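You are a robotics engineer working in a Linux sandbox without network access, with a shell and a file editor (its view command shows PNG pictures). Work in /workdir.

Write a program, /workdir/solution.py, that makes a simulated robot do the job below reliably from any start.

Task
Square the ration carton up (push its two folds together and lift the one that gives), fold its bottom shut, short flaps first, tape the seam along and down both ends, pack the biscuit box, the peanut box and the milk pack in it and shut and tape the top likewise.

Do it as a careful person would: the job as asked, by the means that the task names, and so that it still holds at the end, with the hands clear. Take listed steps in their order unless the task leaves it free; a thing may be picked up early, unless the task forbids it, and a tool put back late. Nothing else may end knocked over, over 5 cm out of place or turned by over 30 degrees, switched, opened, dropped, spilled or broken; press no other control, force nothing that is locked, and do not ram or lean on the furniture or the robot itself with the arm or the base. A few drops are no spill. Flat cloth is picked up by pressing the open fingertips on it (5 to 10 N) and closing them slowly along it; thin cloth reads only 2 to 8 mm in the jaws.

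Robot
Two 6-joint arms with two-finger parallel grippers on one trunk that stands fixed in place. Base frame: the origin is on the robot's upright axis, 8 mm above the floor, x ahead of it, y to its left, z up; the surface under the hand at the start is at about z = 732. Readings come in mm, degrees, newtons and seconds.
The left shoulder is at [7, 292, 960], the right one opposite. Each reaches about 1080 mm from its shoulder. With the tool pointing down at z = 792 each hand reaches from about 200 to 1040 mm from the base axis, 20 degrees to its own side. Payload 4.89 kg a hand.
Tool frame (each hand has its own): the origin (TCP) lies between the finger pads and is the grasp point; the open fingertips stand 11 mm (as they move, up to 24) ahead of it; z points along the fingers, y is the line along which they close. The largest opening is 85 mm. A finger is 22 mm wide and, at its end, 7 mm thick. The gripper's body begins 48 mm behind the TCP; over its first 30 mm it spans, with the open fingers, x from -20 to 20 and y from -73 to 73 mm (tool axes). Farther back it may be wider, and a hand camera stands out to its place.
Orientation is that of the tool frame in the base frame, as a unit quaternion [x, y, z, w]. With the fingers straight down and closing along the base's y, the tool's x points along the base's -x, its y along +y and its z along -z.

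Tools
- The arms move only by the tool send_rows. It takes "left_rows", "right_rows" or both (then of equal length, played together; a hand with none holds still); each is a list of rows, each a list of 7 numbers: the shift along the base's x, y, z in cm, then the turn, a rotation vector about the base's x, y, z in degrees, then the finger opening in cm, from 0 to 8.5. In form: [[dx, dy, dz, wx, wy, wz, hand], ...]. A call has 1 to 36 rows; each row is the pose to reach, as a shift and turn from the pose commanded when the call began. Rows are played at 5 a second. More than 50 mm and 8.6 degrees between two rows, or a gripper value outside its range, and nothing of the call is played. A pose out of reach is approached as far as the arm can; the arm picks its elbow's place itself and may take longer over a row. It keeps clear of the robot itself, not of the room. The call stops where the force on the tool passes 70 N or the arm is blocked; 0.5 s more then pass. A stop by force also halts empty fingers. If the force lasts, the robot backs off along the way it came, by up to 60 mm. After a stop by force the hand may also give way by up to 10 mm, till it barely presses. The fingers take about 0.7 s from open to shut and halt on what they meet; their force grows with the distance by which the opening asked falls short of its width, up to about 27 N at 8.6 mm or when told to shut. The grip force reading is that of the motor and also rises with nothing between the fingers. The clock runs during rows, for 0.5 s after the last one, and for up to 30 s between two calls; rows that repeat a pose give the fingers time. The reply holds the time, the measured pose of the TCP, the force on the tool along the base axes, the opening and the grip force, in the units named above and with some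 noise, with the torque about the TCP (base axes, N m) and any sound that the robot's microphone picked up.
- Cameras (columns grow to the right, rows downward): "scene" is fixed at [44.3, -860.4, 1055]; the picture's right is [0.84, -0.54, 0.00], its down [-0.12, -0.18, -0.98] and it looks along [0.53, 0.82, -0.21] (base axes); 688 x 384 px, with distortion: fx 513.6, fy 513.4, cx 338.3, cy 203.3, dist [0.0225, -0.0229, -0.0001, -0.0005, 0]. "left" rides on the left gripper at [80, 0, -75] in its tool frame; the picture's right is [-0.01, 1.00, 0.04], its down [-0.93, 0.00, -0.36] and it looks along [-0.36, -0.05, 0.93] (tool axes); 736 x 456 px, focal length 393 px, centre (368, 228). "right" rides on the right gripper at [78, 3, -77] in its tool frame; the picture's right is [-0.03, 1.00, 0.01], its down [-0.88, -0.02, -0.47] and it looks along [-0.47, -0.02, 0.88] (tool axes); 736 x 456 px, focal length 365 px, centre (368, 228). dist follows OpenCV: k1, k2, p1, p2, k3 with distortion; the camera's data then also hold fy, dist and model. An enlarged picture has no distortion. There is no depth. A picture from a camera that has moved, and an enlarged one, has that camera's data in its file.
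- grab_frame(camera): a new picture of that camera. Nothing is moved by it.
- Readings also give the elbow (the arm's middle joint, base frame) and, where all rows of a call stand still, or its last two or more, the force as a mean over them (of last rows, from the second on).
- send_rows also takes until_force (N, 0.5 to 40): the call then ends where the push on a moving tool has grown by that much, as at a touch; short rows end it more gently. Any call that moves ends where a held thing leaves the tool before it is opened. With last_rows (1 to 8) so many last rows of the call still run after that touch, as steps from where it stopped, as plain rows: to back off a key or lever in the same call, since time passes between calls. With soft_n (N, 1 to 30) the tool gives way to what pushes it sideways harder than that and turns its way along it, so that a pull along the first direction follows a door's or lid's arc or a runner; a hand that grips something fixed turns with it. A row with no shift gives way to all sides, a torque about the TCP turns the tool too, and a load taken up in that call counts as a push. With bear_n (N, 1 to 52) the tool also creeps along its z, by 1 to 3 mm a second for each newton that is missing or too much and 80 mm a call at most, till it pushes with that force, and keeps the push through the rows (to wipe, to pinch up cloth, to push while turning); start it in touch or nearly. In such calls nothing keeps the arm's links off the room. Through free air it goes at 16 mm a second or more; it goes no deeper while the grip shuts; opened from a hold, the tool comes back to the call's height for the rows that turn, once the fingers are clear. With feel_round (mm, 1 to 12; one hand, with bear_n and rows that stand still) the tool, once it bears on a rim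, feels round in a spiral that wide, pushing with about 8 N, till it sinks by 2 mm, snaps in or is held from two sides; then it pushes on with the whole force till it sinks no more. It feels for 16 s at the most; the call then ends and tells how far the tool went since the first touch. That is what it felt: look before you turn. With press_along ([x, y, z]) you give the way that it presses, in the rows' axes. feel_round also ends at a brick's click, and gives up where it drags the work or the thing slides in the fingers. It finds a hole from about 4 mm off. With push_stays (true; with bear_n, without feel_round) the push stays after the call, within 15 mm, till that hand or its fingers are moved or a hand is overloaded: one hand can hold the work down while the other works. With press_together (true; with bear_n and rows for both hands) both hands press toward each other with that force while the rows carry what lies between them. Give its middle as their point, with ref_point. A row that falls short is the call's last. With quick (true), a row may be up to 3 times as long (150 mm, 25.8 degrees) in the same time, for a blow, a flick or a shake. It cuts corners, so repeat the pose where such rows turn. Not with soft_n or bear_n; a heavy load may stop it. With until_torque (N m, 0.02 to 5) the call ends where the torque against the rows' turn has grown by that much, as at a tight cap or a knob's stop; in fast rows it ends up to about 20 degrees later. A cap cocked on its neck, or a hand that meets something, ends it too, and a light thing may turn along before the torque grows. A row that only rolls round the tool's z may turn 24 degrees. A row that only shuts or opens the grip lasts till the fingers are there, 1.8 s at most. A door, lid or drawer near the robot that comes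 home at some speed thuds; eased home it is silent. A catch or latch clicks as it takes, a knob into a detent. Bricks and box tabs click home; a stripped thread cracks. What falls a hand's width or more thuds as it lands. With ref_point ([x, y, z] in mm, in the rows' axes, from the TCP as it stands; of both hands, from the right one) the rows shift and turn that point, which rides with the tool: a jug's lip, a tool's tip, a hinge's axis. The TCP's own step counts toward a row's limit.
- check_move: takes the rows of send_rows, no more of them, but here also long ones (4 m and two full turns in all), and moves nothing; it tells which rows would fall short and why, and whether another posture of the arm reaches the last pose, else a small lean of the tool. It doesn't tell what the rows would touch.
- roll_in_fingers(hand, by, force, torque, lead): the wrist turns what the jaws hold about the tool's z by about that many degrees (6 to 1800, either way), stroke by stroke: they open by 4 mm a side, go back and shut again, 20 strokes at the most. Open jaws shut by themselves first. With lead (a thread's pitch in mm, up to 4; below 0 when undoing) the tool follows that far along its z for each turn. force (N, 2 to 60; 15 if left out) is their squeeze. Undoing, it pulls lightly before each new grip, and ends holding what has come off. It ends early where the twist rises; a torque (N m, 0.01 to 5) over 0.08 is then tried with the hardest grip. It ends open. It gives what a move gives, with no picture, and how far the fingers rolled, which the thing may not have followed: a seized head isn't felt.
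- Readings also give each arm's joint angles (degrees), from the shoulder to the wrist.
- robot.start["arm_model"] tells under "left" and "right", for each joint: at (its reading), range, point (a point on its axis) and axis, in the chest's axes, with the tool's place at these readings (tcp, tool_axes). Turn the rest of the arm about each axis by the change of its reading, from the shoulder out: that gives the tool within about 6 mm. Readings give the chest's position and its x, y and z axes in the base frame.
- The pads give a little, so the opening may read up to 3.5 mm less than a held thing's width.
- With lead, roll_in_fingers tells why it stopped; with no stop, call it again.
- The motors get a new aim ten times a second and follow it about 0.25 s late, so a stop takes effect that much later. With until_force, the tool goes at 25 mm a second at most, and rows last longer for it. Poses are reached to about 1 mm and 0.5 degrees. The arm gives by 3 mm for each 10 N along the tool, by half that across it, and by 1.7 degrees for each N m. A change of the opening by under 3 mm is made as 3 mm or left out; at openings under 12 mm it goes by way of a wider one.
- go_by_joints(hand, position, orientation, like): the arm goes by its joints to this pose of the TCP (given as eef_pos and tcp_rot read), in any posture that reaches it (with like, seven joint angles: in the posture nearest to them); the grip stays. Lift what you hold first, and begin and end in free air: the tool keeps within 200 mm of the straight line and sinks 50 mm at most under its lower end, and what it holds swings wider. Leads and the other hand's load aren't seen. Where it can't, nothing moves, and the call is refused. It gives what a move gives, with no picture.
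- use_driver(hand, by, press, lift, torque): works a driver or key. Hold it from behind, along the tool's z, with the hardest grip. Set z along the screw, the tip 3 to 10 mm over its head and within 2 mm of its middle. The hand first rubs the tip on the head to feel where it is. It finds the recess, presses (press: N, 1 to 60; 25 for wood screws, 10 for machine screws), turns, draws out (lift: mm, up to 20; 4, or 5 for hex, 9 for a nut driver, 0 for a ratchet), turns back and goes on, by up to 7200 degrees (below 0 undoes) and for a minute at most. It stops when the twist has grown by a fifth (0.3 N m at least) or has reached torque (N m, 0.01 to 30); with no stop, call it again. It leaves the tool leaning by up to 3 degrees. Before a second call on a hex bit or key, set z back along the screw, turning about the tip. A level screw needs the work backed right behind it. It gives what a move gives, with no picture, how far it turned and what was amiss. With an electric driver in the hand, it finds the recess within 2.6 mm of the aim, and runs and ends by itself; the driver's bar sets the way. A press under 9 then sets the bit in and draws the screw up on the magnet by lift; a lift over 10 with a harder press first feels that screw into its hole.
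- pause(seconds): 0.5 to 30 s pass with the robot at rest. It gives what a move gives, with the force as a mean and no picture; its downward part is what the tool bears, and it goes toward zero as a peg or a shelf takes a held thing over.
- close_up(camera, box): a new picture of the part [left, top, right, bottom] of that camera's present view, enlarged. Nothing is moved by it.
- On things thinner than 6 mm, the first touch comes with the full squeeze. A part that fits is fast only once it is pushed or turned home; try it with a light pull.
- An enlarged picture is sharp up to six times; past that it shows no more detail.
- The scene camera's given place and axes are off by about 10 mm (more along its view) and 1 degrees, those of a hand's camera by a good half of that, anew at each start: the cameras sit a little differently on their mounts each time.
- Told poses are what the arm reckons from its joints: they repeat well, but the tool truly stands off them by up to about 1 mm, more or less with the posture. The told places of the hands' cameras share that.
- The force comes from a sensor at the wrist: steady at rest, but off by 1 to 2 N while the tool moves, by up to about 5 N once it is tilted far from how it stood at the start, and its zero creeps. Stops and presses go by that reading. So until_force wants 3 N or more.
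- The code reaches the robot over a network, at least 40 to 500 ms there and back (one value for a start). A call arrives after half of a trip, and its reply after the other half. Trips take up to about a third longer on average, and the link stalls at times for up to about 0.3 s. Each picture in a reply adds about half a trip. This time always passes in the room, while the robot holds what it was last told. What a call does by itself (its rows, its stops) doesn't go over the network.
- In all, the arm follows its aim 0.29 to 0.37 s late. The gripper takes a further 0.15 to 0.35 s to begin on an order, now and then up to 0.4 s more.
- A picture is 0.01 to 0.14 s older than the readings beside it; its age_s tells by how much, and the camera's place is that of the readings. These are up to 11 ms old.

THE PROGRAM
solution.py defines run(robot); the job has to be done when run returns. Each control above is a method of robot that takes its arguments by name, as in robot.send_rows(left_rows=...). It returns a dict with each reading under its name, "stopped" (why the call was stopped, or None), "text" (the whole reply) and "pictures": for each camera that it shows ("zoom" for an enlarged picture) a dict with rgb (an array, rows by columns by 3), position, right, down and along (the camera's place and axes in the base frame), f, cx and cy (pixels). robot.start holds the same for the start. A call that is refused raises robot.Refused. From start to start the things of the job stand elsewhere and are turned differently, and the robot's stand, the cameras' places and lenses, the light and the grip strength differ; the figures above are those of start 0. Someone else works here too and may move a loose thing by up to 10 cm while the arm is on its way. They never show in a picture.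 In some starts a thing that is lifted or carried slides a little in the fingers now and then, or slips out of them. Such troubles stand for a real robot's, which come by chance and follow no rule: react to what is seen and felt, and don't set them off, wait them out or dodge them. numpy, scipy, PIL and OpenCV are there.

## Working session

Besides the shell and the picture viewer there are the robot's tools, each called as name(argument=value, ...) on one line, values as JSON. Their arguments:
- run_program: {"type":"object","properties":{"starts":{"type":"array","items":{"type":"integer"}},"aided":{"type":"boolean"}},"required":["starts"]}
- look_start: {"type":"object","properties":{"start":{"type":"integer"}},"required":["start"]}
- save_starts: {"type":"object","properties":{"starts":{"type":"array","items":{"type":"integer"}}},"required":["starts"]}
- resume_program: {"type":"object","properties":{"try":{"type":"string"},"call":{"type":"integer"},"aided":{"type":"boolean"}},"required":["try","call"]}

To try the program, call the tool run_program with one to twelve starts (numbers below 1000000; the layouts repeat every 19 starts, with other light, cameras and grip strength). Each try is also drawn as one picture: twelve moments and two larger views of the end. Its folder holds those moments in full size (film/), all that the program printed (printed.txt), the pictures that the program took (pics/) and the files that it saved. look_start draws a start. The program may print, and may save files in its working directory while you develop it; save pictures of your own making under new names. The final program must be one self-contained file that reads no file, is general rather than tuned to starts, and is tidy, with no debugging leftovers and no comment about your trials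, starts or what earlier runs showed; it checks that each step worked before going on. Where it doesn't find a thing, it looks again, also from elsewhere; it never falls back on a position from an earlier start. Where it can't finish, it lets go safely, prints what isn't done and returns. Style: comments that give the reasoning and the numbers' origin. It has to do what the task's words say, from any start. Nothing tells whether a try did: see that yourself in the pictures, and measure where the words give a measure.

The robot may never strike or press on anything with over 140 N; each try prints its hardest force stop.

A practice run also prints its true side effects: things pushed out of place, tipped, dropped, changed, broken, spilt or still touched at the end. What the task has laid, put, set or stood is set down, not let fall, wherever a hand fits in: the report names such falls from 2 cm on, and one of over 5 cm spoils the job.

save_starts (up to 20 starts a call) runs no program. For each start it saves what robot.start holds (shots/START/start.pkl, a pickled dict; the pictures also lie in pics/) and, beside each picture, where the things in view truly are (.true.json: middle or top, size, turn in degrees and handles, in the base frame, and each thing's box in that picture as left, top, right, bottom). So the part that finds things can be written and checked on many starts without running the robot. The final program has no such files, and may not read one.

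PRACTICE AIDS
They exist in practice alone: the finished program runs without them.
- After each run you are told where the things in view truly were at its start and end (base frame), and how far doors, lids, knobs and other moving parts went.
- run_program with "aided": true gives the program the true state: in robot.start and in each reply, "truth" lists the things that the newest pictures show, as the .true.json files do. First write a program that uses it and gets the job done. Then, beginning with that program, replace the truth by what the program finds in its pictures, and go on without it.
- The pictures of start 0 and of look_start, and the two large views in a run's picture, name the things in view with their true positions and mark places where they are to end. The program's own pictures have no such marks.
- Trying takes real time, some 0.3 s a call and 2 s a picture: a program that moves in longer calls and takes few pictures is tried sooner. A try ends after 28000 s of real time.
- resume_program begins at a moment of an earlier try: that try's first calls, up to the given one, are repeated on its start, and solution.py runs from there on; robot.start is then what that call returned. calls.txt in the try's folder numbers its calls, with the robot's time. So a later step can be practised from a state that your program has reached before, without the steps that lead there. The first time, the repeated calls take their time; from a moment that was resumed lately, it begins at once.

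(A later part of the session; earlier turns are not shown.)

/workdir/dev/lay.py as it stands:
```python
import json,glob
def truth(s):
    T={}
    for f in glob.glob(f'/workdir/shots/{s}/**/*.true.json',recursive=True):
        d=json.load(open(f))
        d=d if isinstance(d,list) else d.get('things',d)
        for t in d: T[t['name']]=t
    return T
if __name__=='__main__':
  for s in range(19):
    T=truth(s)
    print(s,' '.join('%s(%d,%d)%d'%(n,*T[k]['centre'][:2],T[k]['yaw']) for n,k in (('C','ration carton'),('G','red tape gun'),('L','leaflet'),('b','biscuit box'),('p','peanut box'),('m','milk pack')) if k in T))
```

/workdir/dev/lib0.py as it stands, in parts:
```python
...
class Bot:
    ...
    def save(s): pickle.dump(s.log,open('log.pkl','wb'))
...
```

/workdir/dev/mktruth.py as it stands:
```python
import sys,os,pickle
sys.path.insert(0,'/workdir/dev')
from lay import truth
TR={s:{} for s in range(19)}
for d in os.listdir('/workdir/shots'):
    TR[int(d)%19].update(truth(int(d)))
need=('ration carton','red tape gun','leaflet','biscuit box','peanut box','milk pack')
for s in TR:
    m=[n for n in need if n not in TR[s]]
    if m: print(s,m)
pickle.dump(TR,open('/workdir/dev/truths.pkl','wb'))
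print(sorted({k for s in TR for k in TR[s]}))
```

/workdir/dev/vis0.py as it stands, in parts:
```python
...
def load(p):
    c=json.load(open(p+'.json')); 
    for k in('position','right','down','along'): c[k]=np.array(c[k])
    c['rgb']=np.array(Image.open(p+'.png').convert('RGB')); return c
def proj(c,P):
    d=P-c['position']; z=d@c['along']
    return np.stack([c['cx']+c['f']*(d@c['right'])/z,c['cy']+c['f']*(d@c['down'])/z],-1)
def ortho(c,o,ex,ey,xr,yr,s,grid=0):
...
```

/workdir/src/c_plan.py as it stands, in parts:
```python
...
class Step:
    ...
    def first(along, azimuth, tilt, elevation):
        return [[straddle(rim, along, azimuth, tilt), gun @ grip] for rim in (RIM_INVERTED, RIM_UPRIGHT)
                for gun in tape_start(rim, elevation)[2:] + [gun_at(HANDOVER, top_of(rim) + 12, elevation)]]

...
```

View /workdir/dev/m.png

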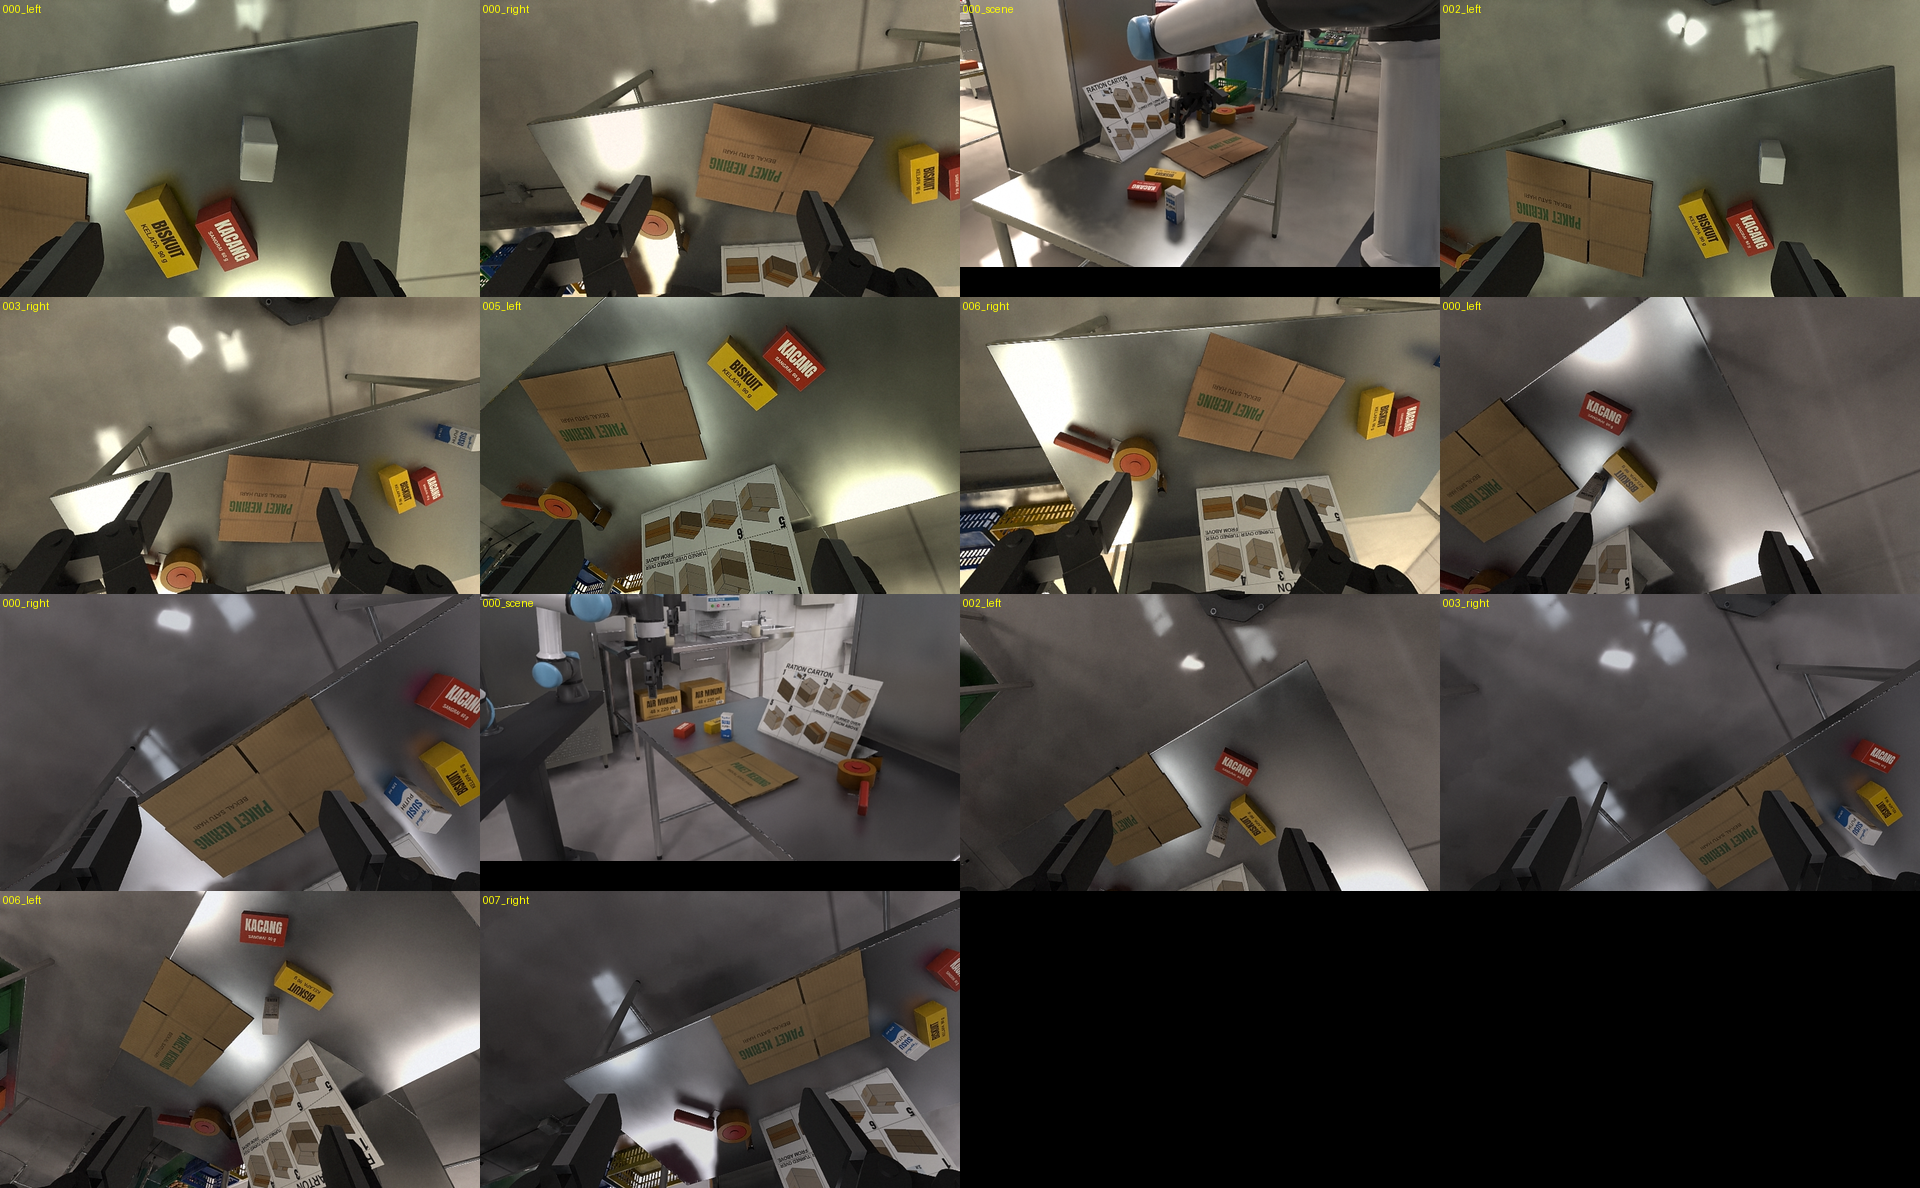

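```bash
cd /workdir
cat > dev/cstat.py <<'E'
import sys,glob,pickle,re
sys.path.insert(0,'dev')
from vis0 import *
TR=pickle.load(open('dev/truths.pkl','rb'))
def fr(t,z):
    a=np.radians(t['yaw']); return lambda P:np.array(P,float)@np.array([[np.cos(a),np.sin(a),0],[-np.sin(a),np.cos(a),0],[0,0,1]])+[*t['centre'][:2],z]
S={}
files=[(int(re.search(r'shots/(\d+)',f)[1]),f) for f in glob.glob('shots/*/pics/000_[lr]*.png')]+[(int(re.search(r'start(\d+)',f)[1]),f) for f in glob.glob('runs/026*/pics/*_[lr]*.png')]
img=np.full((700,900,3),255,np.uint8)
col=dict(card=(150,100,40),print=(0,200,0),roll=(255,140,0),hub=(255,0,0),handle=(255,0,255),bis=(200,200,0),pea=(100,0,0),milk=(0,0,255),all=(190,190,190),rollside=(0,200,200))
def dot(k,c):
    for a,b in c: cv2.circle(img,(int(400+a*300),int(500-b*250)),1,col[k],-1)
rng=np.random.default_rng(0)
for s,f in files:
    T=TR[s%19]; c=load(f[:-4]); rgb=cv2.GaussianBlur(c['rgb'].astype(np.float32),(0,0),0.8)
    L=np.log(rgb+4); ch=np.dstack([L[...,0]-L[...,1],L[...,1]-L[...,2]]); ok=(rgb.max(2)>40)&(rgb.max(2)<235)&(np.abs(ch).max(2)<0.3)
    ch-=np.median(ch[ok],0); z=T['milk pack']['foot_top_z'][0]
    def take(k,P):
        uv=proj(c,P).astype(int); m=(uv[:,0]>0)&(uv[:,0]<735)&(uv[:,1]>0)&(uv[:,1]<250)
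        if m.sum()>2: S.setdefault(k,[]).append(ch[uv[m,1],uv[m,0]])
    S.setdefault('all',[]).append(ch.reshape(-1,2)[rng.integers(0,736*456,300)])
    U=lambda lo,hi:rng.uniform(lo,hi,(25,3))
    if 'ration carton' in T:
        F=fr(T['ration carton'],z); take('card',F(U((-90,-110,9),(230,110,9))))
    if 'red tape gun' in T:
        F=fr(T['red tape gun'],z); a=rng.uniform(0,6.3,25)
        take('roll',F(np.c_[29+47*np.cos(a),8+47*np.sin(a),53+0*a])); take('hub',F(np.c_[29+22*np.cos(a),8+22*np.sin(a),54+0*a])); take('handle',F(U((-140,-19,40),(-50,-13,40))))
    for k,n in(('bis','biscuit box'),('pea','peanut box')):
        sz=np.array(T[n]['size']); take(k,fr(T[n],z)(U(sz*(-.35,-.25,.4),sz*(.35,.25,.7))))
    take('milk',fr(T['milk pack'],z)(U((-8,-8,0),(8,8,10))))
for k in('all','card','roll','hub','handle','bis','pea','milk'):
    c=np.concatenate(S[k]); dot(k,c); print(k,len(S[k]),np.round(np.percentile([np.median(x,0) for x in S[k]],[2,10,50,90,98],axis=0).T,2).tolist())
for a in np.arange(-1,1.6,.5): cv2.line(img,(int(400+a*300),0),(int(400+a*300),700),(0,0,0)); cv2.line(img,(0,int(500-a*250)),(900,int(500-a*250)),(0,0,0))
Image.fromarray(img).save('dev/m.png')
E
python3 dev/cstat.py
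```

```text
all 130 [[-0.0, -0.0, 0.0, 0.02, 0.02], [-0.0, -0.0, 0.0, 0.02, 0.03]]
card 89 [[0.11, 0.13, 0.18, 0.23, 0.25], [0.14, 0.17, 0.27, 0.4, 0.44]]
roll 38 [[-0.01, 0.15, 0.27, 0.34, 0.51], [-0.04, 0.09, 0.27, 0.65, 0.83]]
hub 32 [[0.24, 0.37, 0.62, 0.71, 0.78], [-0.14, -0.1, 0.04, 0.31, 0.43]]
handle 28 [[0.13, 0.48, 0.78, 0.88, 0.94], [-0.19, -0.13, 0.03, 0.4, 0.55]]
bis 38 [[0.15, 0.18, 0.21, 0.28, 0.33], [0.35, 0.86, 1.21, 1.74, 2.09]]
pea 48 [[0.08, 0.11, 0.27, 0.71, 0.97], [-0.11, -0.01, 0.07, 0.15, 0.45]]
milk 57 [[-0.64, -0.33, -0.03, 0.01, 0.04], [-0.56, -0.5, -0.03, 0.02, 0.09]]
```

View /workdir/dev/m.png

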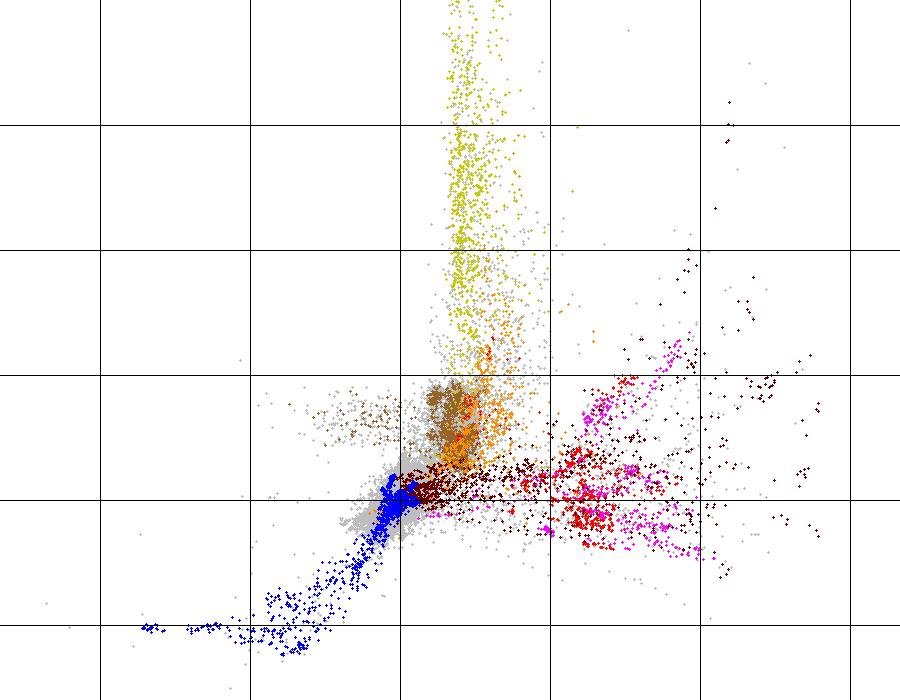

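```bash
cd /workdir && cat > /tmp/r.py <<'E'
import sys,glob,pickle
sys.path.insert(0,'dev')
from vis0 import *
TR=pickle.load(open('dev/truths.pkl','rb'))
T=TR[8]; t=T['leaflet']; print(t); a=np.radians(t['yaw']); ex=np.array([np.cos(a),np.sin(a),0]); back=np.cross([0,0,1],ex); z=t['foot_top_z'][0]
up=back*np.sin(np.radians(27))+np.array([0,0,np.cos(np.radians(27))]); o=np.array([*t['centre'][:2],z])-96.5*back
fs=sorted(glob.glob('runs/026_start8/pics/*_[lr]*.png')); print(fs)
ims=[ortho(load(f[:-4]),o,ex,up,(-250,250),(-40,330),1.3,50) for f in fs[-2:]]
t=TR[18]['red tape gun']; a=np.radians(t['yaw']); ex=np.array([np.cos(a),np.sin(a),0]); fs=sorted(glob.glob('runs/026_start18/pics/*_r*.png'))
g=[ortho(load(fs[-1][:-4]),np.array([*t['centre'][:2],t['foot_top_z'][0]+h]),ex,np.cross([0,0,1],ex),(-170,155),(-80,80),2,25) for h in(53,40)]
Image.fromarray(np.vstack([np.hstack(ims),np.hstack(g)])).save('dev/m.png')
E
python3 /tmp/r.py
```

```text
{'name': 'leaflet', 'centre': [729.0, -161.0, 873.0], 'size': [420.0, 193.0, 265.0], 'yaw': -72.0, 'tilt': 0, 'foot_top_z': [741.0, 1006.0], 'box': [0, 112, 336, 456]}
['runs/026_start8/pics/000_left.png', 'runs/026_start8/pics/000_right.png', 'runs/026_start8/pics/002_left.png', 'runs/026_start8/pics/003_right.png', 'runs/026_start8/pics/006_left.png', 'runs/026_start8/pics/007_right.png']Traceback (most recent call last):
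  File "/tmp/r.py", line 11, in <module>
    Image.fromarray(np.vstack([np.hstack(ims),np.hstack(g)])).save('dev/m.png')
                    ~~~~~~~~~^^^^^^^^^^^^^^^^^^^^^^^^^^^^^^^
    return _nx.concatenate(arrs, 0, dtype=dtype, casting=casting)
           ~~~~~~~~~~~~~~~^^^^^^^^^^^^^^^^^^^^^^^^^^^^^^^^^^^^^^^
ValueError: all the input array dimensions except for the concatenation axis must match exactly, but along dimension 1, the array at index 0 has size 1302 and the array at index 1 has size 1300
```

View /workdir/dev/m.png

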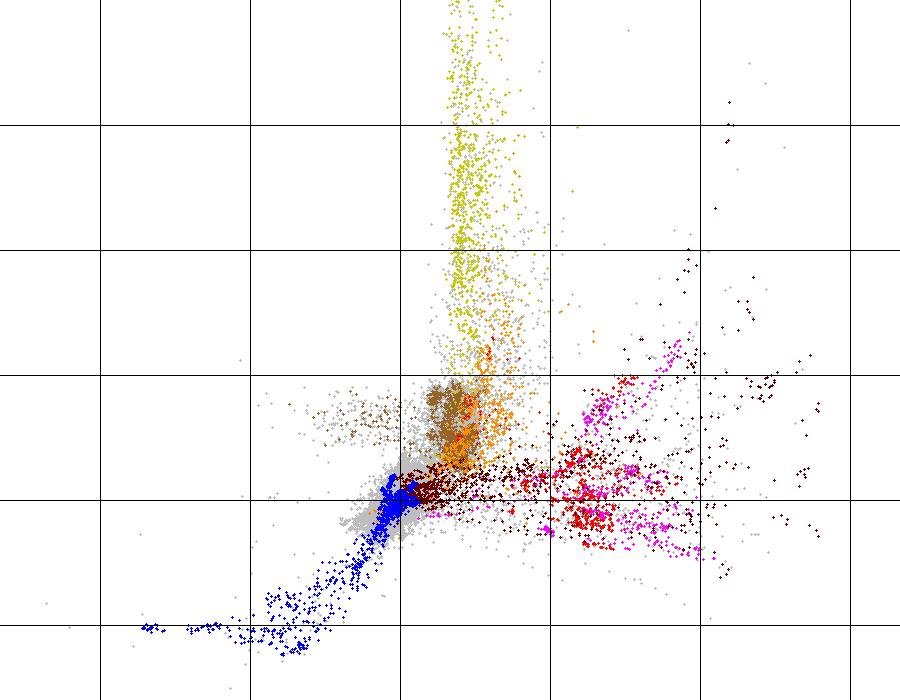

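```bash
cd /workdir && sed -i 's/np.hstack(ims),/np.hstack(ims)[:,:1300],/' /tmp/r.py && python3 /tmp/r.py >/dev/null
```

```text
(no output)
```

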